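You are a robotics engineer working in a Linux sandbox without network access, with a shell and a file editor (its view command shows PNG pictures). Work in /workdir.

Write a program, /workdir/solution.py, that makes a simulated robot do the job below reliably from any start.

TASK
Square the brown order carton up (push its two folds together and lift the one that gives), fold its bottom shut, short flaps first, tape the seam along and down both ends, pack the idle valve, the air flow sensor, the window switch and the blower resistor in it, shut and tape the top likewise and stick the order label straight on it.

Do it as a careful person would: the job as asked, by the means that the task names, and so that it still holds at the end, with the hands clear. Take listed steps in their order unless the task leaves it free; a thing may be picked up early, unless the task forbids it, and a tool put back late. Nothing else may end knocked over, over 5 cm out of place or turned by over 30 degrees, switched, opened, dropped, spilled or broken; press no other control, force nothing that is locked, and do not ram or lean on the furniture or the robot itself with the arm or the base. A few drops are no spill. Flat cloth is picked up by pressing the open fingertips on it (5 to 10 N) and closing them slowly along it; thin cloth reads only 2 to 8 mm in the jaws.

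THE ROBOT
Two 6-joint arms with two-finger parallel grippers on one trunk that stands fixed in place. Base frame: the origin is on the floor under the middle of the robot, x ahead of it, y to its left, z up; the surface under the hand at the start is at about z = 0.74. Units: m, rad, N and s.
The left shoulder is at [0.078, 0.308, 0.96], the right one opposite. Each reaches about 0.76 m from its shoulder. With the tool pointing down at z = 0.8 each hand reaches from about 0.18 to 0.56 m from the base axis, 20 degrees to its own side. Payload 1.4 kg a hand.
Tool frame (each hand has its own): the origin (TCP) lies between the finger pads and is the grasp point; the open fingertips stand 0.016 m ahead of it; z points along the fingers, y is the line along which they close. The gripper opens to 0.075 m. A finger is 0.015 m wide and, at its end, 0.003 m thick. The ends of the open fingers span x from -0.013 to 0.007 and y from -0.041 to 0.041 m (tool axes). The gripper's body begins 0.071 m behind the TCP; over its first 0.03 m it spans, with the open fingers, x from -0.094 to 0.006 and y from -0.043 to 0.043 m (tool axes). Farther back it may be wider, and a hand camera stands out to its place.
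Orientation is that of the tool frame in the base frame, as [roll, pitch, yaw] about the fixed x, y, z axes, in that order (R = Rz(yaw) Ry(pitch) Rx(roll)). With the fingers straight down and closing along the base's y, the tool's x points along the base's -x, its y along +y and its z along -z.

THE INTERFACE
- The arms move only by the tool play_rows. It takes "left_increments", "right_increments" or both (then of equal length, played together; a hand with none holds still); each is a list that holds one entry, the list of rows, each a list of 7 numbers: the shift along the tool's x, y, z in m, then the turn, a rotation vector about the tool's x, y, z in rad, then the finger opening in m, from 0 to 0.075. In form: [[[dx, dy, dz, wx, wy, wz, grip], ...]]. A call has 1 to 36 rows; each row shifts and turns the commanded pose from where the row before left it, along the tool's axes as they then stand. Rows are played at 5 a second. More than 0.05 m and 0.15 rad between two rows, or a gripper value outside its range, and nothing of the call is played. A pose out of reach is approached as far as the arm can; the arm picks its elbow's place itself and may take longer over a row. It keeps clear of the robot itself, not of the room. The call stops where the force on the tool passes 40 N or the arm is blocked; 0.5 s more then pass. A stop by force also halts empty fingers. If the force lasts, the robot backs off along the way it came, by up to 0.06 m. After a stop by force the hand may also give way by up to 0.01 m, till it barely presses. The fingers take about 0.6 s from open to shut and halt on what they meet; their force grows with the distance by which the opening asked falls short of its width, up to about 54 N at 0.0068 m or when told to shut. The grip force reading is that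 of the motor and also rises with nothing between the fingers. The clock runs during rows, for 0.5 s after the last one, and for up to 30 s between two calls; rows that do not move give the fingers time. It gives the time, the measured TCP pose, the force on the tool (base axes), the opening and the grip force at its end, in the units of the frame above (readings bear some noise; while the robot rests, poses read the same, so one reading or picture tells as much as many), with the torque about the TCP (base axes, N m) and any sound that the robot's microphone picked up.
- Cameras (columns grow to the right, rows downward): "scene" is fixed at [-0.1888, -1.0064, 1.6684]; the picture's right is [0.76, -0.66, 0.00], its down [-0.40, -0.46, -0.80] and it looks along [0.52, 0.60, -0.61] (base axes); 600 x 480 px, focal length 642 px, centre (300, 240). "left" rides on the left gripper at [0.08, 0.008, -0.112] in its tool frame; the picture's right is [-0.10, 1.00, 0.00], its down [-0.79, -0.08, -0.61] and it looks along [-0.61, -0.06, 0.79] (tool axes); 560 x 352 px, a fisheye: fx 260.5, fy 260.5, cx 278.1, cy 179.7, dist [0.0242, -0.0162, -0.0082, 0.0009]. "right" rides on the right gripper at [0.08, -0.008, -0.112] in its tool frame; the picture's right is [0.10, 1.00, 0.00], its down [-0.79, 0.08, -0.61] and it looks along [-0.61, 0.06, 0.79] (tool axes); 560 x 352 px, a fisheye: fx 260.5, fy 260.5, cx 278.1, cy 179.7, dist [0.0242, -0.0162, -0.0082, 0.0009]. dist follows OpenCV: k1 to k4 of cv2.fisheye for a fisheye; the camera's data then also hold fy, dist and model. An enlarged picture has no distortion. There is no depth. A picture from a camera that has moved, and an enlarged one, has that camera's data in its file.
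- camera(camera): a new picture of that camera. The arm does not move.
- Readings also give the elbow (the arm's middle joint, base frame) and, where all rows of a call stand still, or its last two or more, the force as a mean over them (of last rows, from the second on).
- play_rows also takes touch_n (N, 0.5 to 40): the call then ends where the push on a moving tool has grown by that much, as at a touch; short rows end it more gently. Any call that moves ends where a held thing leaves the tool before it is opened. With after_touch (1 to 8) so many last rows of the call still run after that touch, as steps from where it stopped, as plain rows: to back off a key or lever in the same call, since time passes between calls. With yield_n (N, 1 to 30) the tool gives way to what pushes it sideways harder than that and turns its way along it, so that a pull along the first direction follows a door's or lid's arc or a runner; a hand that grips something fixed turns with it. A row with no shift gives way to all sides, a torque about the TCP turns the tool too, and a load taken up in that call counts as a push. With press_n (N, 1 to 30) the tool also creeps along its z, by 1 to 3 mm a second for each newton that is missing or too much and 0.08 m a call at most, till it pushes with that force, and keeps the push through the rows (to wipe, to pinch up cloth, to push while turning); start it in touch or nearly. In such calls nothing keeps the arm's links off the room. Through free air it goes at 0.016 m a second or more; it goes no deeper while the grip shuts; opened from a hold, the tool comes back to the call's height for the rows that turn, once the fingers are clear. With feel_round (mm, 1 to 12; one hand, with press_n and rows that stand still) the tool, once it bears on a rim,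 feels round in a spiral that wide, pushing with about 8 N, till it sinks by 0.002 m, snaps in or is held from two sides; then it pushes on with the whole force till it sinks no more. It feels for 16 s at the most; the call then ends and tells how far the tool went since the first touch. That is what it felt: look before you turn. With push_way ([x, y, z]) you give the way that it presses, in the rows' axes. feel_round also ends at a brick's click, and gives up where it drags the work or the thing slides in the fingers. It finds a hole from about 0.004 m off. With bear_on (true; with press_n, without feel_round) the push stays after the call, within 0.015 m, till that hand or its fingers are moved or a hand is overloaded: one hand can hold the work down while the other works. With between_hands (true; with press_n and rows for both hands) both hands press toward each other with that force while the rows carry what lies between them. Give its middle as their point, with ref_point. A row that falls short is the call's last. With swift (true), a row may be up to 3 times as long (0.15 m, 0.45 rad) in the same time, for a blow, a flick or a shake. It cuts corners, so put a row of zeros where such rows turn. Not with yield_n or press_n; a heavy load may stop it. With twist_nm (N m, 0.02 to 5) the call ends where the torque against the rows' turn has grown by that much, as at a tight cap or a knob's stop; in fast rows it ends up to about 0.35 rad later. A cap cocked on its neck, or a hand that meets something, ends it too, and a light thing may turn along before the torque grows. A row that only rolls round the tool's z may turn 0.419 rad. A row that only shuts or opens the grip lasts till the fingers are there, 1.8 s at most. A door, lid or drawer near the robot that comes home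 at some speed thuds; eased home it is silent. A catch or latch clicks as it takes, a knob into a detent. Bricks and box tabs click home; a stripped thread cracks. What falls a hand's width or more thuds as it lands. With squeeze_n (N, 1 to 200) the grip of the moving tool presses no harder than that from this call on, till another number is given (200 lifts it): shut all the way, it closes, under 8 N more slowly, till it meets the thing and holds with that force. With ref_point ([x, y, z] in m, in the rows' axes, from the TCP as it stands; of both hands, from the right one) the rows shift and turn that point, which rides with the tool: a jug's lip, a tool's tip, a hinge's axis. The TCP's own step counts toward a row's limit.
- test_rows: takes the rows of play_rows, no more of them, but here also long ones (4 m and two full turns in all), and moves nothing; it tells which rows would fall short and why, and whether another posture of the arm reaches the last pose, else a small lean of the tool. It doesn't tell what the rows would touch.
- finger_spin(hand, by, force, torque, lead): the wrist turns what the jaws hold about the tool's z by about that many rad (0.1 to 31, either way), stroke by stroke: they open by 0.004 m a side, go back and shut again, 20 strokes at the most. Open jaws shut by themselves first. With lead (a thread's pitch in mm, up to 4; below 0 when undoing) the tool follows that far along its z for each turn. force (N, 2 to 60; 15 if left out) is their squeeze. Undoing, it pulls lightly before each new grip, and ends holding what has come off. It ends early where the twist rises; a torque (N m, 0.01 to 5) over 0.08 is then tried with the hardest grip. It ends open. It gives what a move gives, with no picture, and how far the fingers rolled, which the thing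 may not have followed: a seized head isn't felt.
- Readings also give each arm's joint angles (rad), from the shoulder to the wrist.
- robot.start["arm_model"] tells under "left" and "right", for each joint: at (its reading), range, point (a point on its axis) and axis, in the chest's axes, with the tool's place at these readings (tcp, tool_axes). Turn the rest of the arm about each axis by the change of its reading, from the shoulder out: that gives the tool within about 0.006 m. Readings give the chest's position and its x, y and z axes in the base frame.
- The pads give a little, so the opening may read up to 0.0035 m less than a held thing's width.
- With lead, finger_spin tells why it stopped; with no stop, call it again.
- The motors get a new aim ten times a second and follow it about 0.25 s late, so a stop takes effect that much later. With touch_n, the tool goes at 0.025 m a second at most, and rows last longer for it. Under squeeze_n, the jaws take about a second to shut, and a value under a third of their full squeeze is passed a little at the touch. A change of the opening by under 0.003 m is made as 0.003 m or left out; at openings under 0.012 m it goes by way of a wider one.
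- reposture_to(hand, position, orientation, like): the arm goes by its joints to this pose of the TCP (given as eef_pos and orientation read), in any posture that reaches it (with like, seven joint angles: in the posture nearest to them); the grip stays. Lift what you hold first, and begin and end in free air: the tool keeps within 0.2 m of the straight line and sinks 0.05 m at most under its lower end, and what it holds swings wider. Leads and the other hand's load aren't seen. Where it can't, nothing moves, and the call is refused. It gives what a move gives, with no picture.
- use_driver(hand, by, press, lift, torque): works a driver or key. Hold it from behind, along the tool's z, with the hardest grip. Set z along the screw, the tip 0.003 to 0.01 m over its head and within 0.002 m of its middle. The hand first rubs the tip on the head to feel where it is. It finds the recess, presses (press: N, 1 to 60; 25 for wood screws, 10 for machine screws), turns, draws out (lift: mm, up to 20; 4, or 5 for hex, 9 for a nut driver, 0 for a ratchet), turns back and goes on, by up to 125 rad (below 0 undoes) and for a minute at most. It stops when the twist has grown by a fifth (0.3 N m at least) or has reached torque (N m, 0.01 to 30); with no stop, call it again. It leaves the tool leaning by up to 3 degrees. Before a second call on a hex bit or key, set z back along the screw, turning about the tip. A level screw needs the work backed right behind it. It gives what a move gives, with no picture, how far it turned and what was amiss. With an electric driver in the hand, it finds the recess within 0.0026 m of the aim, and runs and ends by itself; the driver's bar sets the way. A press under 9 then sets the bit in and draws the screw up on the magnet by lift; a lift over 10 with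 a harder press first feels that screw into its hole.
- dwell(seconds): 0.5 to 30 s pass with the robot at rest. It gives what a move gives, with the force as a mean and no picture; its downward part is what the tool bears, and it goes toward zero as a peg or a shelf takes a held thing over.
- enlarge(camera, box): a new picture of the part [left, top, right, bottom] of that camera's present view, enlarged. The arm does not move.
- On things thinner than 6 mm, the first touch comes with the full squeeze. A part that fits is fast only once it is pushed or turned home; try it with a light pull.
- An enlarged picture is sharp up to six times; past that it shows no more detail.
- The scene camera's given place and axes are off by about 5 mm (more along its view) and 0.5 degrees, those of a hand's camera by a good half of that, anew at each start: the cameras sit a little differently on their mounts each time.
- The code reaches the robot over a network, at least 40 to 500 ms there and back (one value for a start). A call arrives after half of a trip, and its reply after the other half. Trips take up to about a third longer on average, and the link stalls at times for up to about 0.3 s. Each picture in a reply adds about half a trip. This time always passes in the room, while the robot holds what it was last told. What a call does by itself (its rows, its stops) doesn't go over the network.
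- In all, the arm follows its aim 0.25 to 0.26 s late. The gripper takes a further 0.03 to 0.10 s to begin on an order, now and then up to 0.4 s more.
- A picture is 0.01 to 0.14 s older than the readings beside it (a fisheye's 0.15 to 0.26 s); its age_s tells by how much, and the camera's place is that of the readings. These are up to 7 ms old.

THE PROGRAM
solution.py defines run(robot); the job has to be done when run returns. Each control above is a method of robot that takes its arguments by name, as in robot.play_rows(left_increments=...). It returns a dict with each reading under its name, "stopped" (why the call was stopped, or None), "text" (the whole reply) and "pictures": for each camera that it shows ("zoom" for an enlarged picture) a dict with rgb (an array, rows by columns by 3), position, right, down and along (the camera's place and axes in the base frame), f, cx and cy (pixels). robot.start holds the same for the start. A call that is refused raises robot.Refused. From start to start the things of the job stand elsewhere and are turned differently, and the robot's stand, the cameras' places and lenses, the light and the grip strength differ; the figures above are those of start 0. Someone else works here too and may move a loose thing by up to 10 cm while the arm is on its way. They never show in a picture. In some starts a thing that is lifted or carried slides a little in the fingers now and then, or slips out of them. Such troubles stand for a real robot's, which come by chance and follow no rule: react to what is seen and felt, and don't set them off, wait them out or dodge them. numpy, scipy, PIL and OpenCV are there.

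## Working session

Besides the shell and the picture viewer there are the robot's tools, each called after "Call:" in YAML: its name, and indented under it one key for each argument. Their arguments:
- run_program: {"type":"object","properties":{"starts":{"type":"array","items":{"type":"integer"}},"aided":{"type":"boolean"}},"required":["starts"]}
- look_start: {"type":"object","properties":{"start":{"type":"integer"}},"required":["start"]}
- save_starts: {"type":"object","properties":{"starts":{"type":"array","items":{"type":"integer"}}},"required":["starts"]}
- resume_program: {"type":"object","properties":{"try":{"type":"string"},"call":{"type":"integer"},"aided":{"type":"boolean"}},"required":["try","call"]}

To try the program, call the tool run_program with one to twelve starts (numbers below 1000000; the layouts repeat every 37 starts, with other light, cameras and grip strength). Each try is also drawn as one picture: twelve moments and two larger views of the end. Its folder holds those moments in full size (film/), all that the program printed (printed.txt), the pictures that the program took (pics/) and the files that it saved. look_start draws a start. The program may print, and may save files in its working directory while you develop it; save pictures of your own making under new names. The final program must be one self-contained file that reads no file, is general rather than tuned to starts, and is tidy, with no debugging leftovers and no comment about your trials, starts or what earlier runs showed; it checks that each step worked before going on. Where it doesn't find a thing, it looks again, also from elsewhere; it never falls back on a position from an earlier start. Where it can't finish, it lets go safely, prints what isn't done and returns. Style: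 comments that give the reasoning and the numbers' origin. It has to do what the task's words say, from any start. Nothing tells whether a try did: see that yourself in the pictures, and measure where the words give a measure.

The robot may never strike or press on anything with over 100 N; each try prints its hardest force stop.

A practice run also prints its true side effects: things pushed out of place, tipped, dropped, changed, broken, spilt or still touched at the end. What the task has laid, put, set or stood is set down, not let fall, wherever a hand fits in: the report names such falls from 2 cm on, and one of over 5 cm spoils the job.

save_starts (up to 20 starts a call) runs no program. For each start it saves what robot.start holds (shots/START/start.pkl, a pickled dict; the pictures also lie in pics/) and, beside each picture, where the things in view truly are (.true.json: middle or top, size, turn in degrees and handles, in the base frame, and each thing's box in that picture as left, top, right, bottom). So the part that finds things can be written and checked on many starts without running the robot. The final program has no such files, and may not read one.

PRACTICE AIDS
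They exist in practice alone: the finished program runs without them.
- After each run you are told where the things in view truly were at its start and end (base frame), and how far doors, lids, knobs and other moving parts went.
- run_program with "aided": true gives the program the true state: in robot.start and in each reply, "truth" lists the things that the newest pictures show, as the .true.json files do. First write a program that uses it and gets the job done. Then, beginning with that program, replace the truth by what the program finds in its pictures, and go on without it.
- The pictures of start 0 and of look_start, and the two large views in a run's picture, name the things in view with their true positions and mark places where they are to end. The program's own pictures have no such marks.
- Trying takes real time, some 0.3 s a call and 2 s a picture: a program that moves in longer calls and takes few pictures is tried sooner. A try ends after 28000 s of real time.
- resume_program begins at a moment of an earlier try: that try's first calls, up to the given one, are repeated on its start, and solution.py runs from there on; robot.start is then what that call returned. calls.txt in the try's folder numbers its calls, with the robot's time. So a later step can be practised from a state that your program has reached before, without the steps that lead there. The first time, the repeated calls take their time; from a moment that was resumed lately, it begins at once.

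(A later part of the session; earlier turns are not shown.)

```bash
cd /workdir && cat dev/m_kin.py dev/m_arm.py dev/m_body.py
```

```text
from contextlib import suppress
from itertools import product

import numpy as np
import cv2
from scipy.optimize import least_squares, minimize
from scipy.sparse.csgraph import dijkstra
from scipy.spatial.distance import cdist
from scipy.spatial.transform import Rotation

LEFT, RIGHT = SIDES = ("left", "right")
X, Y, Z = np.eye(3)


class Failed(Exception):
    """A step did not work and could not be put right."""


class Missed(Failed):
    """A thing was not where it had been seen, has left the jaws or is in the way. Worth another try."""


# ------------------------------------------------------------------ geometry

def length(v):
    return np.linalg.norm(v, axis=-1)


def unit(v):
    v = np.asarray(v, float)
    return v / (length(v)[..., None] + 1e-12)


def dot(a, b):
    return (np.asarray(a) * b).sum(-1)


def cross(a, b):
    a, b = np.asarray(a), np.asarray(b)
    return a[..., [1, 2, 0]] * b[..., [2, 0, 1]] - a[..., [2, 0, 1]] * b[..., [1, 2, 0]]


def turn_by(vector):
    return cv2.Rodrigues(np.asarray(vector, float))[0]


def turn_of(R):
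    return Rotation.from_matrix(R).as_rotvec()


def rot(axis, degrees):
    return turn_by(unit(axis) * np.radians(degrees))


def pose(p=(0, 0, 0), R=np.eye(3)):
    T = np.zeros(np.broadcast_shapes(np.shape(p)[:-1], np.shape(R)[:-2]) + (4, 4))
    T[..., :3, :3], T[..., :3, 3], T[..., 3, 3] = R, p, 1
    return T


def standing(x, y, yaw, z):
    return pose((x, y, z), rot(Z, yaw))


def inv(T):
    return pose(-T[:3, :3].T @ T[:3, 3], T[:3, :3].T)


def at(T, points):
    return np.asarray(points, float) @ T[:3, :3].T + T[:3, 3]


def frame_zx(z, x):
    z = unit(z)
    x = unit(x - z * dot(z, x)[..., None])
    return np.stack([x, cross(z, x), z + 0 * x], -1)


def frame_zy(z, y):
    return frame_zx(z, cross(y, z))


def between(A, B, t):
    turn = turn_of(A[:3, :3].T @ B[:3, :3])
    return pose(A[:3, 3] * (1 - t) + B[:3, 3] * t, A[:3, :3] @ turn_by(turn * t))


def apart(A, B):
    """Distance and angle between two poses."""
    cosine = (np.trace(A[:3, :3].T @ B[:3, :3]) - 1) / 2
    return np.linalg.norm(A[:3, 3] - B[:3, 3]), np.arccos(np.clip(cosine, -1, 1))


def heading(v):
    return np.degrees(np.arctan2(v[1], v[0]))


def wrap(degrees, period=360):
    return (degrees + period / 2) % period - period / 2


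# ------------------------------------------------------------------ kinematics
# Lengths and ranges are those of robot.start["arm_model"]: a turntable, three
# pitch joints in one upright plane, then the wrist's yaw and roll.

FOOT = {LEFT: np.array([0.06, 0.3, 0.96]), RIGHT: np.array([0.06, -0.3, 0.96])}
SHOULDER, UPPER, FORE, WRIST = 0.02, 0.264, 0.2523, 0.074
FORE_BEND = np.arctan2(0.06, 0.245)
WRIST_IN_TOOL = np.array([-0.044, 0, -0.1663])
LOW = np.array([-2.58, -1.536, 0.035, -1.536, -1.536, -2.059])
HIGH = np.array([2.58, 2.059, 3.054, 1.536, 1.536, 2.059])
SWEEP = np.array([0.45, 0.45, 0.4, 0.26, 0.22, 0.2])      # about how far the hand moves for a radian of each joint
TIP = np.array([0, 0, 0.016])
OPEN = 0.075


def arm_plane(q1):
    """Unit vectors along and across the upright plane that the arm works in."""
    zero = np.zeros_like(q1)
    return np.stack([np.cos(q1), np.sin(q1), zero], -1), np.stack([-np.sin(q1), np.cos(q1), zero], -1)


def inverse(side, T):
    """Joint angles for one tool pose or many, and the room left to the nearest limit (rad; 0.1 m of reach is 1)."""
    x, z = T[..., :3, 0], T[..., :3, 2]
    wrist = T[..., :3, :3] @ WRIST_IN_TOOL + T[..., :3, 3] - FOOT[side]
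    q1 = np.arctan2(wrist[..., 1], wrist[..., 0])
    out, across = arm_plane(q1)
    pitch = np.arctan2(dot(z, out), z[..., 2]) % (2 * np.pi)
    q5 = np.arcsin(np.clip(dot(z, across), -1, 1))
    x0 = np.cos(pitch)[..., None] * out - np.sin(pitch)[..., None] * Z
    q6 = np.arctan2(dot(cross(x0, x), z), dot(x0, x))
    r = dot(wrist, out) - WRIST * np.sin(pitch) - SHOULDER
    h = wrist[..., 2] - WRIST * np.cos(pitch)
    span = np.hypot(r, h)
    bend = np.arccos(np.clip((span ** 2 - UPPER ** 2 - FORE ** 2) / (2 * UPPER * FORE), -1, 1))
    q2 = np.arctan2(r, h) - np.arctan2(FORE * np.sin(bend), UPPER + FORE * np.cos(bend))
    q3 = bend + FORE_BEND
    q = np.stack([q1, q2, q3, pitch - q2 - q3, q5, q6], -1)
    return q, np.minimum(np.minimum(q - LOW, HIGH - q).min(-1), 10 * (UPPER + FORE - span))


def skeleton(side, q):
    """Tool pose, and a point and the axis of each joint, for one set of joint angles or many."""
    q = np.asarray(q, float)
    out, across = arm_plane(q[..., 0])
    q2, q3, q4, q5, q6 = (q[..., k, None] for k in range(1, 6))

    def lean(angle):
        return np.sin(angle) * out + np.cos(angle) * Z

    pitch = q2 + q3 + q4
    shoulder = FOOT[side] + SHOULDER * out
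    elbow = shoulder + UPPER * lean(q2)
    cuff = elbow + FORE * lean(q2 + q3 - FORE_BEND)
    wrist = cuff + WRIST * lean(pitch)
    z = np.cos(q5) * lean(pitch) + np.sin(q5) * across
    x0 = lean(pitch + np.pi / 2)
    x = np.cos(q6) * x0 + np.sin(q6) * cross(z, x0)
    R = np.stack([x, cross(z, x), z], -1)
    points = np.stack([FOOT[side] + 0 * out, shoulder, elbow, cuff, wrist, wrist], -2)
    axes = np.stack([Z + 0 * out, across, across, across, -x0, z], -2)
    return pose(wrist - R @ WRIST_IN_TOOL, R), points, axes


def forward(side, q):
    return skeleton(side, q)[0]


def lever(side, q, point):
    """How a point of the tool moves with each joint (6 x 3)."""
    T, points, axes = skeleton(side, q)
    return cross(axes, at(T, point) - points)


def held_at(point, R, in_tool=TIP):
    """The tool pose that puts a point of the tool, by default the fingertips, there."""
    return pose(np.asarray(point, float) - R @ in_tool, R)

# ------------------------------------------------------------------ moving the soft arms
# Each joint is a spring with dry friction. Both figures come from the lag of the
# joint readings behind the command, set against the force and torque readings.

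STIFFNESS = np.array([76, 76, 76, 9.6, 9.4, 10])
# Beyond the motors, unseen by the readings, a joint has some play and sags for each metre of the
# hand's lever. These two come from matching the hand cameras' pictures over many postures.
PLAY = np.radians([0.16, 0.03, 0, 0, 0.09, 0.09])
SAG, HAND_BALANCE = np.radians([0, 1.0, 1.2, 3.2, 6.0, 0]), np.array([-0.04, 0, -0.13])


def friction_lag(q):
    return np.radians([0.38, max(0.3, 1.0 + 0.9 * np.sin(q[1])), 1.05, 0.9, 0.8, 0.67])


class Arm:
    """Where one arm is meant to be, and the command that gets it there."""

    def __init__(self, side, readings):
        self.side, self.readings = side, readings
        self.offset = np.zeros(6)             # how far each joint truly lies from its reading
        self.mount = pose()                   # and the camera from its given place
        self.sliding = np.zeros(6)            # the way each joint last went, -1 to 1
        self.q, self.sent = self.joints, self.reading
        self.trim = np.zeros(6)               # what the spring model leaves unexplained
        self.push, self.grip = np.zeros(3), float(np.clip(self.gap, 0, OPEN))
        self.empty()

    def empty(self):
        self.held, self.taken_at = 0.0, None  # the width of what it holds, and the pose in which it took that
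        self.load = np.zeros((0, 4))          # balls (x, y, z, radius) round it
        self.weight, self.weight_at, self.push_at = 0.0, TIP, TIP

    @property
    def reading(self):
        turn = Rotation.from_euler("xyz", self.readings[self.side + "_orientation"])
        return pose(self.readings[self.side + "_eef_pos"], turn.as_matrix())

    def unread(self, q):
        return self.offset - PLAY * self.sliding - SAG * lever(self.side, q, HAND_BALANCE)[:, 2]

    @property
    def joints(self):
        q = inverse(self.side, self.reading)[0]
        return q + self.unread(q)

    @property
    def tool(self):
        return forward(self.side, self.joints)

    @property
    def tip(self):
        return at(self.tool, TIP)

    @property
    def aim(self):
        return forward(self.side, self.q)

    @property
    def gap(self):
        return self.readings[self.side + "_finger_gap"]

    @property
    def holding(self):
        return 0 < self.held < 3 * self.gap

    def command(self, q, push):
        """The pose to send so that friction, load and push leave the joints at q."""
        self.sliding = np.clip(self.sliding + (q - self.q) / np.radians(0.25), -1, 1)
        self.q, self.push = q, push
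        torque = lever(self.side, q, self.push_at) @ push + lever(self.side, q, self.weight_at) @ (self.weight * Z)
        ahead = q - self.unread(q) + friction_lag(q) * self.sliding + self.trim + torque / STIFFNESS
        return forward(self.side, np.clip(ahead, LOW + [0, 0, 0.3, 0.005, 0.005, 0.005], HIGH - 0.005))


class Arms:
    """Plays joint paths and straight lines on one arm or both."""

    def __init__(self, robot):
        self.robot = robot
        self.readings = dict(robot.start)
        self.arm = {side: Arm(side, self.readings) for side in SIDES}
        self.moving, self.heard = False, ""

    def call(self, control, **arguments):
        reply = getattr(self.robot, control)(**arguments)
        self.readings.update(reply)
        self.moving = control == "play_rows"
        self.heard += "".join(line for line in reply["text"].splitlines() if line.startswith("heard"))
        return reply

    def play(self, paths, push=None, grip=None, **options):
        """paths: joint angles by side, one per row. push: the force to exert at the end, or one per row.
        grip: the opening, or the first and last one. Tells whether all of it was within reach."""
        count = max(len(path) for path in paths.values())
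        targets, openings = {}, {}
        for side, path in paths.items():
            arm = self.arm[side]
            openings[side] = np.linspace(*np.broadcast_to((grip or {}).get(side, arm.grip), 2), count + 1)[1:]
            arm.grip = float(openings[side][-1])
            forces = np.asarray((push or {}).get(side, arm.push), float)
            if forces.ndim == 1:
                forces = np.linspace(arm.push, forces, count + 1)[1:]
            path = list(path) + [path[-1]] * (count - len(path))
            targets[side] = [arm.command(q, force) for q, force in zip(path, forces)]
        rows = {side: [] for side in paths}
        for k in range(count):
            # A row may span 0.05 m and 0.15 rad at most.
            steps = [np.divide(apart(self.arm[side].sent, targets[side][k]), (0.048, 0.145)) for side in paths]
            pieces = int(1 + np.max(steps))
            for side in paths:
                arm = self.arm[side]
                begin = arm.sent
                for piece in range(1, pieces + 1):
                    T = between(begin, targets[side][k], piece / pieces)
                    step, arm.sent = inv(arm.sent) @ T, T
                    rows[side].append([float(v) for v in (*step[:3, 3], *turn_of(step[:3, :3]), openings[side][k])])
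        for first in range(0, max(map(len, rows.values())), 36):
            part = {side + "_increments": [rows[side][first:first + 36]] for side in paths}
            reply = self.call("play_rows", **part, **options)
            if reply["stopped"] or "out of reach" in reply["text"]:
                # After a stop the robot takes its present pose as the command.
                for side in paths:
                    arm = self.arm[side]
                    arm.q, arm.sent, arm.sliding, arm.push = arm.joints, arm.reading, np.zeros(6), np.zeros(3)
                if reply["stopped"]:
                    raise Missed(reply["stopped"])
                return False
        if any(self.arm[side].held and not self.arm[side].holding for side in paths):
            raise Missed("a thing has slipped out of the jaws")
        return True

    def line(self, ways, pace=0.025, rest=0, **options):
        """Straight lines through the poses given by side, at pace metres a row."""
        ways = {side: way if isinstance(way, list) else [way] for side, way in ways.items()}
        paths = {side: [] for side in ways}
        now = {side: self.arm[side].aim for side in ways}
        for k in range(max(map(len, ways.values()))):
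            goal = {side: way[min(k, len(way) - 1)] for side, way in ways.items()}
            count = int(1 + np.max([np.divide(apart(now[side], goal[side]), (pace, 4 * pace)) for side in ways]))
            for side in ways:
                for i in range(1, count + 1):
                    q, room = inverse(side, between(now[side], goal[side], i / count))
                    if room < -0.1:
                        raise Missed("the %s arm cannot reach" % side)
                    paths[side].append(np.clip(q, LOW, HIGH))
            now = goal
        return self.play({side: path + path[-1:] * rest for side, path in paths.items()}, **options)

    def stay(self, sides, rows=2, **options):
        return self.play({side: [self.arm[side].q] * rows for side in sides}, **options)

    def set_grip(self, side, opening, rows=4, **options):
        return self.stay([side], rows, grip={side: opening}, **options)

    def grasp(self, side, widths, squeeze):
        """Shut the jaws on a thing whose width lies between these two."""
        arm = self.arm[side]
        self.set_grip(side, 0, 7, squeeze_n=squeeze)
        if not widths[0] < arm.gap < widths[1]:
            self.set_grip(side, OPEN)
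            raise Missed("the jaws have not got the thing")
        arm.held, arm.taken_at = arm.gap, arm.aim

    def settle(self, *sides, within=0.0015):
        """In free air: trim the command until the joints read what they should."""
        for _ in range(3):
            off = [side for side in sides if np.linalg.norm(
                at(self.arm[side].tool, self.arm[side].push_at) - at(self.arm[side].aim, self.arm[side].push_at)) > within]
            if not off:
                return
            for side in off:
                arm = self.arm[side]
                short = arm.q - arm.joints
                wrong = np.abs(short) > np.radians(0.12)
                onward = wrong & (short * arm.sliding > 0.8 * np.abs(short))
                arm.trim = np.clip(arm.trim + short * np.where(onward, 1.0, 0.5 * wrong), -0.06, 0.06)
                arm.sliding = np.where(wrong, np.sign(short), arm.sliding)
            self.stay(off)

    def wait(self, seconds):
        self.call("dwell", seconds=seconds)

# ------------------------------------------------------------------ what may collide
# The arm and hand are a set of balls, everything else is boxes.

# One finger: x, distance outward from its pad, z and radius. It is a triangular
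# plate, straight along its +x edge and thickening towards the palm.
FINGER = np.array([[0.000, 0.000, 0.010, 0.006], [-0.008, 0.001, -0.006, 0.009], [-0.003, 0.006, -0.026, 0.010],
                   [-0.031, 0.006, -0.026, 0.011], [-0.008, 0.012, -0.053, 0.016], [-0.045, 0.012, -0.053, 0.018],
                   [-0.078, 0.010, -0.063, 0.016]])
# Palm, motor, camera stalk, camera and the ends of the fingers' rails: x, y, z and radius.
PALM = np.array([[-0.044, 0, -0.092, 0.049], [-0.044, 0, -0.135, 0.036], [0.010, 0, -0.138, 0.014],
                 [0.048, 0, -0.132, 0.014], [0.088, 0, -0.125, 0.028]]
                + [[x, y, -0.08, 0.012] for x in (-0.012, -0.076) for y in (-0.037, 0.037)])
# The four long edges of the shut fingers: where each begins at the tip, and the way it runs.
RIDGE_START = np.array([[x, y, 0.016] for x in (0.007, -0.008) for y in (0.003, -0.003)])
RIDGE_WAY = np.array([[x, y, -1] for x in (0, -1) for y in (0.36, -0.36)])


def hand_balls(opening):
    fingers = [(FINGER + [0, opening / 2, 0, 0]) * [1, sign, 1, 1] for sign in (1, -1)]
    return np.vstack([np.stack(fingers, 1).reshape(-1, 4), PALM])


def body_balls(side, q, opening, load=np.zeros((0, 4))):
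    """Centres (... x n x 3) and radii of the balls of hand, load and arm; the two fingertips come first."""
    T, points, axes = skeleton(side, q)
    riding = np.vstack([hand_balls(opening), load])
    shoulder, elbow, cuff, wrist = (points[..., k, :] for k in range(1, 5))
    # The forearm is cranked: it leaves the elbow 0.06 m off the joint.
    chord = unit(cuff - elbow)
    crank = cuff - 0.245 * (np.cos(FORE_BEND) * chord + np.sin(FORE_BEND) * cross(axes[..., 1, :], chord))
    links = [(wrist, 0.04), (wrist + 0.062 * axes[..., 4, :], 0.044), (cuff, 0.048), (elbow, 0.06)]
    links += [(cuff + t * (crank - cuff), 0.042) for t in (0.2, 0.4, 0.6, 0.8, 1.0)]
    links += [(shoulder + t * (elbow - shoulder), 0.048) for t in (0.0, 0.25, 0.5, 0.75)]
    centres = np.concatenate([riding[:, :3] @ np.swapaxes(T[..., :3, :3], -1, -2) + T[..., None, :3, 3],
                              np.stack([centre for centre, _ in links], -2)], -2)
    return centres, np.concatenate([riding[:, 3], [radius for _, radius in links]])


class Box:
    """A box, given by a frame and its lowest and highest corner in that frame."""

    SIGNS = np.array([[x, y, z] for x in (-1, 1) for y in (-1, 1) for z in (-1, 1)])

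    def __init__(self, frame, low, high):
        self.frame = frame @ pose((np.asarray(low) + high) / 2)
        self.half = (np.asarray(high) - low) / 2

    def distance(self, points):
        """Below 0 inside."""
        beyond = np.abs((points - self.frame[:3, 3]) @ self.frame[:3, :3]) - self.half
        return length(np.maximum(beyond, 0)) + np.minimum(beyond.max(-1), 0)

    def entry(self, starts, ways, margin=0.0):
        """After how many of their ways rays enter the box; infinite where they miss it."""
        ways = ways @ self.frame[:3, :3] + 1e-9
        middle, half = (self.frame[:3, 3] - starts) @ self.frame[:3, :3] / ways, (self.half + margin) / np.abs(ways)
        first = np.maximum((middle - half).max(-1), 0)
        return np.where(first < (middle + half).min(-1), first, np.inf)

    def corners(self):
        return at(self.frame, self.SIGNS * self.half)

    def points(self):
        return at(self.frame, grid(*(np.linspace(-1, 1, count) for count in (7, 5, 4))) * self.half)

    def placed(self, frame):
        return Box(frame @ self.frame, -self.half, self.half)


# The beam that carries both arms, and the mast behind them, as the scene camera shows them.
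TRUNK = [Box(pose(), (-0.1, -0.44, 0.77), (0.17, 0.44, 0.85)), Box(pose(), (-0.1, -0.07, 0), (0.04, 0.07, 1.7))]
```

```bash
cd /workdir && cat dev/m_plan.py dev/m_carton.py dev/m_things.py dev/m_fold.py
```

```text
# ------------------------------------------------------------------ choosing poses and ways

def grid(*values):
    return np.stack(np.meshgrid(*values, indexing="ij"), -1).reshape(-1, len(values)).astype(float)


def over(excess, tolerance):
    """A cost that is 0 without excess and 1 at the tolerance."""
    return (np.maximum(excess, 0) / tolerance) ** 2


def attitudes(side, point, leans=range(-30, 81, 10), swings=range(-45, 46, 15), rolls=range(-105, 106, 15)):
    """Tool orientations near a point: leaning away from the shoulder, swung to the side and rolled (degrees)."""
    lean, swing, roll = grid(leans, swings, rolls).T
    q = np.stack([heading(point - FOOT[side]) + 0 * lean, 0 * lean, 0 * lean, 180 - lean, swing, roll], -1)
    return forward(side, np.radians(q))[:, :3, :3]


def rise(R, normal):
    """By how many degrees the shut fingers rise from a face that their tips touch."""
    return np.degrees(np.arcsin((unit(RIDGE_WAY) @ np.swapaxes(R, -1, -2) @ normal).min(-1)))


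def poking(point, R, normal):
    """Tool poses that put the foremost corner of the shut fingertips on a point of a face."""
    corners = RIDGE_START @ np.swapaxes(R, 1, 2)
    return pose(point - corners[np.arange(len(R)), (corners @ normal).argmin(1)], R)


def other(side):
    return LEFT if side == RIGHT else RIGHT


class Planner(Arms):
    """Arms that know what stands round them."""

    def __init__(self, robot):
        super().__init__(robot)
        self.table = 0.74
        self.solids = {"trunk": TRUNK}

    def boxes(self, *without):
        """All solids but these, given by name or as boxes."""
        return [box for name, boxes in self.solids.items() for box in boxes if name not in without and box not in without]

    def gaps(self, side, q, boxes, opening=None, alone=False, load=None):
        """The centre of each ball of the arm and how clear it is of the table, the boxes and the other arm."""
        arm, mate = self.arm[side], self.arm[other(side)]
        load = arm.load if load is None else load
        centres, radii = body_balls(side, q, arm.grip if opening is None else opening, load)
        free = centres[..., 2] - self.table
        for box in boxes:
            free = np.minimum(free, box.distance(centres))
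        # The hand and its load may also meet their own upper arm, whose balls come last.
        riding = len(FINGER) * 2 + len(PALM) + len(load)
        own = length(centres[..., :riding, None, :] - centres[..., None, -4:, :]) - radii[-4:]
        free[..., :riding] = np.minimum(free[..., :riding], own.min(-1))
        if not alone:
            balls, sizes = body_balls(mate.side, mate.q, mate.grip, mate.load)
            free = np.minimum(free, (cdist(centres.reshape(-1, 3), balls) - sizes).min(-1).reshape(free.shape))
        return centres, free - radii

    def strain(self, side, poses, boxes, touching=2, **how):
        """Joint angles, and a cost that passes 1 as a joint nears its limit or a ball, but the first few, a box."""
        q, room = inverse(side, poses)
        cost = over(0.2 - room, 0.12) + 100 * (room < 0)
        near = room > -0.1
        free = self.gaps(side, q[near], boxes, **how)[1][:, touching:]
        cost[near] += ((np.maximum(0.025 - free, 0) / 0.018) ** 3).max(-1)
        return q, cost

    def choose(self, side, steps, boxes=None, liking=None, **how):
        """One pose from each step's options, so that the whole way is easy, clear and smooth. Gives its worst cost too."""
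        total = before = None
        trail = []
        for k, options in enumerate(steps):
            q, cost = self.strain(side, options, boxes[k] if boxes else self.boxes(), **how)
            cost = cost + (liking[k] if liking else 0)
            keep = np.argsort(cost)[:400]
            q, cost = q[keep], cost[keep]
            onward = np.zeros((len(q), 1)) if k == 0 else total + 3 * cdist(q, before, "sqeuclidean")
            trail.append((options[keep], cost, onward.argmin(1)))
            total, before = cost + onward.min(1), q
        way, worst, index = [], 0, total.argmin()
        for options, cost, came_from in trail[::-1]:
            way, worst, index = [options[index]] + way, max(worst, cost[index]), came_from[index]
        return way, worst

    def easiest(self, side, options, moves, boxes, liking=0, **how):
        """The option that is best at its worst when it is carried through these moves, and that cost."""
        costs = np.zeros(len(options))
        for k, move in enumerate(moves):
            hopeful = np.argsort(costs + liking)[:600 if k else None]
            costs[np.setdiff1d(np.arange(len(costs)), hopeful)] = np.inf
            costs[hopeful] = np.maximum(costs[hopeful], self.strain(side, move @ options[hopeful], boxes, **how)[1])
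        return options[(costs + liking).argmin()], (costs + liking).min()

    def beside(self, side, options, lift, boxes, opening, way):
        """The easiest of these poses, reached from that high above, that leaves room for the other arm on its way."""
        mate = self.arm[other(side)]
        q, cost = self.strain(side, options, boxes, touching=4, opening=opening, alone=True)
        cost += self.strain(side, pose(lift * Z) @ options, boxes, touching=4, opening=opening, alone=True)[1]
        balls, sizes = body_balls(mate.side, inverse(mate.side, np.array(way))[0], 0.022, mate.load)
        good = np.argsort(cost)[:2500]
        centres, radii = body_balls(side, q[good], opening)
        free = (cdist(centres.reshape(-1, 3), balls.reshape(-1, 3)) - np.tile(sizes, len(balls))).min(1).reshape(len(good), -1) - radii
        cost = cost[good] + (np.maximum(0.04 - free.min(1), 0) / 0.025) ** 3 + (1 + options[good, 2, 2])
        note(self, side, [options[good[cost.argmin()]]], [cost.min(), 1000 + 1000 * free.min(1)[cost.argmin()]])
        return options[good[cost.argmin()]]

    def route(self, side, goal, opening):
        """A clear joint path: the shortest way through a cloud of postures, checked link by link."""
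        arm, boxes = self.arm[side], self.boxes()
        ends = np.array([arm.q, goal])
        opening = max(opening, arm.grip)
        end_centres, end_free = self.gaps(side, ends, boxes, opening)

        def link(a, b, step):
            return np.linspace(a, b, 2 + int(np.abs((b - a) * SWEEP).max() / step))

        def clear(a, b, margin):
            # The ends may lie close to something, so the margin opens like a funnel from them.
            centres, free = self.gaps(side, link(a, b, 0.008), boxes, opening)
            funnel = (end_free[:, None] + 0.2 * length(centres - end_centres[:, None])).min(0)
            return (free > np.minimum(margin, funnel - 0.004)).all()

        random = np.random.default_rng(0)
        tools = forward(side, ends)[random.integers(2, size=150)]
        away = random.uniform((-0.1, -0.1, 0), (0.06, 0.1, 0.25), (150, 3)) - 0.05 * tools[:, :3, 2]
        backed, room = inverse(side, pose(away * random.uniform(0.2, 1, (150, 1))) @ tools)
        loose = ends[0] + random.uniform(size=(150, 1)) * (goal - ends[0]) + random.normal(0, 0.35, (150, 6))
        raised = [q - (0, shoulder, 0, 0, 0, 0) for q in np.linspace(*ends, 5) for shoulder in (0.2, 0.4, 0.6, 0.8)]
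        # A long way over something is found sooner among few postures.
        clouds = [np.vstack([backed[room > 0.03][:count], np.clip(more, LOW + 0.1, HIGH - 0.1)]) for count, more in ((150, loose), (12, raised))]
        for margin, cloud in product((0.03, 0.015, 0.005), clouds):
            nodes = np.array([*ends, *(q for q in cloud if clear(q, q, margin))]) if not clear(*ends, margin) else ends
            lengths = cdist(nodes * SWEEP, nodes * SWEEP) + 0.02
            for _ in range(300):
                before = dijkstra(lengths, indices=0, return_predecessors=True)[1]
                if before[1] < 0:
                    break
                chain = [1]
                while chain[0]:
                    chain.insert(0, before[chain[0]])
                links = list(zip(chain, chain[1:]))
                blocked = [pair for pair in links if not clear(*nodes[list(pair)], margin)]
                if not blocked:
                    return [q for pair in links for q in [*link(*nodes[list(pair)], 0.03)[1:], nodes[pair[1]]]]
                for pair in blocked:
                    lengths[pair] = 0
        raise Missed("the %s arm finds no clear way" % side)

    def go(self, side, T, opening=None):
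        """Through free air to a pose."""
        opening = self.arm[side].grip if opening is None else opening
        goal, room = inverse(side, T)
        if room < -0.05:
            raise Missed("the %s arm cannot reach" % side)
        for _ in range(3):
            path = self.route(side, np.clip(goal, LOW, HIGH), opening)
            if self.play({side: path}, push={side: np.zeros(3)}, grip={side: opening}):
                return
        raise Missed("the %s arm is blocked on its way" % side)

    def go_both(self, poses):
        """With shut jaws. The arm whose goal is the clearer of the other arm goes first."""
        room = {side: self.gaps(side, inverse(side, T)[0], [], 0)[1][6:].min() for side, T in poses.items()}
        first = max(room, key=room.get)
        if room[first] < 0.02:
            self.make_room(first)
        for side in (first, other(first)):
            self.go(side, poses[side], 0)

    def park(self, side):
        """Drawn in and turned outward, high above the table."""
        T = forward(side, np.radians([-5 if side == LEFT else -35, -15, 85, 75, 0, 0]))
        if apart(T, self.arm[side].aim)[0] > 0.01:
            self.go(side, T)

    def make_room(self, side):
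        self.park(other(side))

    def set_down(self, side, way):
        """Down along these poses, open just enough, and back."""
        arm = self.arm[side]
        self.go(side, way[0])
        self.settle(side, within=0.003)
        self.line({side: way[1:]}, pace=0.008)
        trace(self, side, 'down %.4f' % arm.gap)
        arm.empty()
        self.stay([side])
        self.set_grip(side, min(max(arm.gap, 0.04) + 0.016, OPEN))
        self.line({side: way[-2::-1]}, pace=0.014)

    def let_go(self):
        """After a mishap: stop pushing, draw the hands up, put back what they still hold, and park them."""
        for side, arm in self.arm.items():
            if not (arm.holding and len(arm.load)):
                arm.empty()
                self.set_grip(side, min(arm.gap + 0.02, OPEN), push={side: 0 * Z})
            with suppress(Failed):
                self.line({side: pose(0.04 * Z - 0.02 * arm.aim[:3, 2]) @ arm.aim}, pace=0.008, push={side: 0 * Z})
        for side in SIDES + SIDES:            # the first may have to wait for the second
            with suppress(Failed):
                if self.arm[side].holding:
                    self.set_down(side, [pose(z * Z) @ self.arm[side].taken_at for z in (0.05, 0)])
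                self.arm[side].empty()
                self.park(side)

# ------------------------------------------------------------------ the carton
# Sizes between the creases, as measured on the carton; its weight in N as read while it hangs in the jaws.

LONG, SHORT, WALL, FLAP, CARD, CARTON_WEIGHT = 0.24, 0.17, 0.101, 0.085, 0.004, 1.1
NEAR, FAR = ENDS = ("near", "far")
INWARD = {NEAR: 0, RIGHT: 90, FAR: 180, LEFT: 270}


class Carton:
    """The opened carton. Its frame lies amid the creases of the end in work, x along the seam, z out of that end.
    Its height runs from there to the other end, with that end's flaps while they are open."""

    def __init__(self, frame, height, shear=0.0, folded=None):
        self.frame, self.height, self.shear = frame, height, shear
        self.folded = dict(folded or dict.fromkeys(INWARD, 0.0))

    @property
    def middle(self):
        return at(self.frame, -WALL / 2 * Z)

    def moved(self, x=0.0, y=0.0, yaw=0.0, shear=0.0):
        move = standing(x, y, yaw, 0)
        return Carton(pose(self.middle) @ move @ pose(-self.middle) @ self.frame, self.height, self.shear + shear, self.folded)

    def crease(self, edge):
        """A frame on a flap's crease, x inward. The short flaps are creased one thickness lower."""
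        R, shear = rot(Z, INWARD[edge]), rot(Z, self.shear)
        if edge in ENDS:
            return self.frame @ pose(R @ (-LONG / 2, 0, -CARD), shear @ R)
        return self.frame @ pose(shear @ R @ (-SHORT / 2, 0, 0), R)

    def flap(self, edge, angle=None):
        """That frame turned with the flap, which runs along its z."""
        return self.crease(edge) @ pose(R=rot(Y, self.folded[edge] if angle is None else angle))

    def boxes(self, **angles):
        boxes = []
        for edge in INWARD:
            crease, half = self.crease(edge), np.array([CARD, SHORT if edge in ENDS else LONG, 0]) / 2
            depth = self.height - 2 * CARD * (edge in ENDS)
            flap = crease @ pose(R=rot(Y, angles.get(edge, self.folded[edge])))
            boxes += [Box(crease, -half - depth * Z, half), Box(flap, -half, half + FLAP * Z)]
        return boxes

    def tape(self, eye):
        """The corners of the tape along the seam, which is 0.048 wide, unless that point sees it only edge on or from behind."""
        strip = Box(self.frame, (-LONG / 2, -0.02, CARD / 2), (LONG / 2, 0.02, CARD / 2))
        return [strip.corners()] if unit(at(inv(self.frame), eye))[2] > 0.25 else []

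    def resting(self, table):
        """The four ways in which it may come to rest round its long axis, the nearest first."""
        points, axis = at(inv(self.frame), np.vstack(corners_of(self.boxes()))), self.frame[:3, 0] * (1, 1, 0)
        middle = (points.min(0) + points.max(0)) / 2
        frames = [held_at(at(self.frame, middle), frame_zx(rot(axis, turn) @ Z, axis), middle) for turn in (0, 90, 180, 270)]
        return [Carton(pose((table - at(frame, points)[:, 2].min()) * Z) @ frame, self.height, self.shear, self.folded)
                for frame in sorted(frames, key=lambda frame: apart(frame, self.frame)[1])]

# ------------------------------------------------------------------ the other things
# Sizes as measured on them. The tape gun's frame lies amid it as it lies on its side:
# x towards the nose, z up. It rolls towards its -y.

GUN_HALF, GUN_WEIGHT = 0.029, 4.2
GUN_BALANCE, GUN_TOP = np.array([0.01, 0, 0]), np.array([0.015, 0.003, GUN_HALF])
ROLLER, ROLLER_RADIUS = np.array([0.141, -0.05, 0.003]), 0.0125
ROLL, ROLL_RADIUS, HANDLE_Y = np.array([0.036, 0.0085, 0]), 0.054, -0.0175
GUN_BALLS = np.array([[*(ROLLER + z * Z), ROLLER_RADIUS] for z in (0.013, -0.013)] + [[0.1, -0.025, 0, 0.025], [*ROLL, 0.058]]
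                     + [[x, HANDLE_Y, 0, 0.018] for x in (-0.04, -0.075, -0.11, -0.14)])
GUN_SHAPE = [np.array([ROLL + ROLL_RADIUS * rot(Z, angle) @ X + z * Z for angle in range(0, 360, 20) for z in (-0.027, 0.027)]),
             Box(pose(), (-0.1535, HANDLE_Y - 0.011, -0.018), (-0.023, HANDLE_Y + 0.011, 0.014)).corners()]
LABEL, FEEDER_HEIGHT = np.array([0.114, 0.076, 0]), 0.075
PART = np.array([0.074, 0.044, 0.031])        # the four parts are within 0.006 of this


def part_box(place, size=PART + 0.006):
    """A part's frame lies on the table under its middle."""
    return Box(place, np.multiply(size, (-0.5, -0.5, 0)), np.multiply(size, (0.5, 0.5, 1)))


def gun_boxes(gun):
    return [Box(gun, (-0.02, -0.05, -GUN_HALF), (0.092, 0.063, GUN_HALF)), Box(gun, (0.09, -0.063, -GUN_HALF), (0.154, -0.01, GUN_HALF)),
            Box(gun, (-0.154, -0.03, -0.018), (-0.02, -0.005, 0.016))]


def feeder_boxes(label):
    """The label's x runs from its free end into the feeder."""
    return [Box(label, (-0.033, -0.06, -FEEDER_HEIGHT), (0.085, 0.06, 0))]


def sheet_boxes(foot):
    """The instruction sheet, leaning back along x from the middle of its foot, and the stand behind it."""
    return [Box(foot @ pose(R=rot(Y, 30)), (0, -0.215, 0), (0.06, 0.215, 0.315)), Box(foot, (0.08, -0.215, 0), (0.26, 0.215, 0.12))]


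def flat_boxes(flat):
    """The flat carton's layers. Its frame lies on the table under the lower long wall, x towards the fold that gives."""
    half, gap = WALL / 2 + FLAP, CARD / 2
    return [Box(flat, (gap - LONG / 2, -half, 0), (LONG / 2, half, CARD)),
            Box(flat @ pose(-LONG / 2 * X, rot(Y, -2)), (gap, CARD - half, 0.003), (SHORT + gap, half - CARD, 0.007)),
            Box(flat, (SHORT - LONG / 2 + gap, -half, 0.005), (SHORT + LONG / 2 - gap, half, 0.013))]

# ------------------------------------------------------------------ folding the flaps
# A crease resists with 0.25 to 0.5 N m, far more than the light carton's friction on
# the table can answer. So no flap is pushed from the side: it is pressed from above.

BITE = 0.025                                  # how far the fingers reach over a flap's edge


def astride(holds, carton, edge, angle, lean, reach, finger=0.0):
    """Tool poses with the jaws across a flap. holds: place along the crease, tilt along it and which way round.
    The point that lies finger metres outward of the jaws' middle comes onto the flap, reach from the crease."""
    spot, tilt, turned = holds.T
    tilt = np.radians(tilt)[:, None]
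    R = carton.flap(edge, lean)[:3, :3] @ frame_zy(np.sin(tilt) * Y - np.cos(tilt) * Z, turned[:, None] * X)
    point = at(carton.flap(edge, angle), spot[:, None] * Y + reach * Z)
    return held_at(point + finger * carton.flap(edge, lean)[:3, 0], R)


class Folding(Erecting):

    def plan_stroke(self, side, edge, angles, across):
        """The fingers' underside stays within 25 degrees of level, so that friction holds both on the flap's edge
        and on the table. The hand comes from outside the carton, or from across it."""
        carton = self.carton
        inward, along, _, middle = carton.crease(edge)[:3].T
        backward = inward if across else -inward                  # from the fingertips to the wrist
        R = attitudes(side, middle, range(15, 86, 5), range(-70, 71, 10), range(-100, 101, 10))
        R = R[-R[:, :, 2] @ backward > 0.8 * np.abs(R[:, :, 2] @ along)]
        ridges = RIDGE_WAY @ np.swapaxes(R, 1, 2)
        slopes = np.degrees(np.arctan2(ridges[..., 2], ridges @ backward))
        slope, lowest = slopes.min(1), (np.arange(len(R)), slopes.argmin(1))
        tips, ridges = (RIDGE_START @ np.swapaxes(R, 1, 2))[lowest], ridges[lowest]
        bearing = tips + BITE * ridges / length(cross(ridges, along))[:, None]
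        steps, liking = [], []
        for angle in angles:
            point, under = at(carton.flap(edge, angle), FLAP * Z), bearing
            if not across:
                off = slope - np.interp(angle, (0, 30, 70, 90, 120), (0, 8, 10, 14, 40))
            elif angle < 80:
                off = slope - 8
            else:
                point, under = at(carton.flap(edge, angle), (FLAP - BITE) * Z), tips
                off = np.minimum(slope - 20, 0)
            fit = np.abs(off) < 9
            if not fit.any():
                return None, np.inf
            spots = np.repeat(np.linspace(-1, 1, 3) * (0.02 if edge in ENDS else 0.035), fit.sum())
            steps.append(pose(point + spots[:, None] * along - np.tile(under[fit], (3, 1)), np.tile(R[fit], (3, 1, 1))))
            liking.append(10 * np.abs(spots) + np.tile(off[fit] / 12, 3) ** 2)
        boxes = self.boxes("carton") + carton.boxes(**{edge: 180})
        way, worst = self.choose(side, steps, [boxes] * len(steps), liking, opening=0, alone=True)
        return way, worst + 0.3 * across

    def hold_near_flap(self, way):
        """The left hand keeps it level from beyond the carton's end, clear of the right flap and of the hand that folds that."""
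        spots = at(self.carton.flap(NEAR, 98), grid([0], (0.02, 0.03, 0.04), (0.045, 0.06)))
        options = np.concatenate([poking(spot, attitudes(LEFT, spot, range(20, 66, 5), rolls=range(-45, 46, 15)), Z) for spot in spots])
        boxes = self.boxes("carton") + [box for angle in (0, 30, 60, 90) for box in self.carton.boxes(near=180, right=angle)]
        T = self.beside(LEFT, options, 0.06, boxes, 0, way)
        self.go_both({LEFT: pose(0.06 * Z) @ T, RIGHT: pose(0.03 * Z) @ way[0]})
        self.line({LEFT: T}, pace=0.01, push={LEFT: -4 * Z})
        trace(self, LEFT, 'hold')

    def stroke_flap(self, edge, hold=False):
        """Lay the shut fingers flat on a flap's edge and stroke it over. Tells whether it gave."""
        angles = (min(self.carton.folded[edge], 12), 15, 30, 50, 70, 88) + (106, 120) * (edge in ENDS)
        plans = [(*self.plan_stroke(side, edge, angles, across), side) for side in SIDES[hold:] for across in (False, True)]
        way, _, side = min(plans, key=lambda plan: plan[1])
        note(self, side, way, [plan[1] for plan in plans])
        if hold:
            self.hold_near_flap(way)
        else:
            self.make_room(side)
            self.go(side, pose(0.03 * Z) @ way[0], 0)
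        # The weight that tips a short flap over, measured; a long crease takes more by its length.
        strength, inward = 1 if edge in ENDS else LONG / SHORT, self.carton.crease(edge)[:3, 0]
        for k, (angle, T) in enumerate(zip(angles, way)):
            push = np.interp(angle, (0, 15, 50), (0.5, 1.2, 0)) * inward - np.interp(angle, (0, 15, 30, 70, 110), (3.5, 6.5, 7.5, 5, 3)) * Z
            self.line({side: T}, pace=0.008, push={side: strength * push})
            trace(self, side, angle)
            if edge in SIDES and self.arm[side].tip[2] > at(T, TIP)[2] + 0.016:       # it is wedged on a short flap
                self.stay([side], 10, push={side: strength * push - 10 * Z})
                trace(self, side, 'harder')
            gave = self.arm[side].tip[2] < at(T, TIP)[2] + 0.025
            if not gave:
                break
        self.line({side: way[k:2:-1] + [pose(0.05 * Z) @ way[min(k, 3)]]}, pace=0.015, push={side: 0 * Z})
        if hold:
            self.line({LEFT: pose(0.06 * Z) @ self.arm[LEFT].aim}, pace=0.015, push={LEFT: 0 * Z})
        return gave

    def fold_long_flap(self, edge):
        """Tells whether it has gone over; it then springs back to about 45 degrees, and else to about 12."""
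        gave = self.stroke_flap(edge, hold=edge == RIGHT)
        self.carton.folded[edge] = 12
        self.find_carton([self.carton.moved()] * int(gave), **{edge: 45 if gave else 12})
        return self.carton.folded[edge] == 45

    def plan_squeeze(self, side, edge, stations):
        carton = self.carton
        holds = grid(np.linspace(-0.05, 0.05, 11), range(-40, 41, 5), (1, -1))
        boxes, leans = self.boxes("carton") + carton.boxes(**{edge: 180}), np.arange(-40, 41, 5)
        poses = np.array([[astride(holds, carton, edge, angle, lean, reach, -opening / 2) for lean in leans]
                          for angle, reach, opening in stations])
        costs = np.array([self.strain(side, T, boxes, opening=station[2], alone=True)[1] + leans[:, None] ** 2 / 900
                          for T, station in zip(poses, stations)])
        total = costs.min(1).sum(0) + 10 * np.abs(holds[:, 0]) + (holds[:, 1] / 30) ** 2
        best = total.argmin()
        return [T[cost[:, best].argmin(), best] for T, cost in zip(poses, costs)], total.min()

    def squeeze_crease(self, edge, until, seconds):
        """A short flap springs back by 50 to 75 degrees and would jam the long ones.
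        Press it down with one finger and shut the jaws on it and its wall, so that it stays level."""
        gap = 0.009 + 0.035 * np.tan(np.radians(180 - until))
        first = min(self.carton.folded[edge], 80)
        stations = [(32, 0.088, OPEN), (first, 0.05, OPEN), (90, 0.05, OPEN), (120, 0.056, OPEN), (until + 6, 0.033, gap)]
        plans = [(*self.plan_squeeze(side, edge, stations), side) for side in SIDES]
        way, _, side = min(plans, key=lambda plan: plan[1])
        note(self, side, way, [plan[1] for plan in plans])
        self.make_room(side)
        self.go(side, way[0], OPEN)
        self.line({side: way[1:4]}, pace=0.008, push={side: -3.5 * Z})
        self.line({side: way[4]}, pace=0.002, grip={side: (OPEN, gap)}, squeeze_n=12)
        self.wait(seconds)
        trace(self, side, until)
        self.line({side: way[3]}, pace=0.004, grip={side: (gap, OPEN)})
        self.line({side: way[2::-1]}, pace=0.012, push={side: 0 * Z})
```

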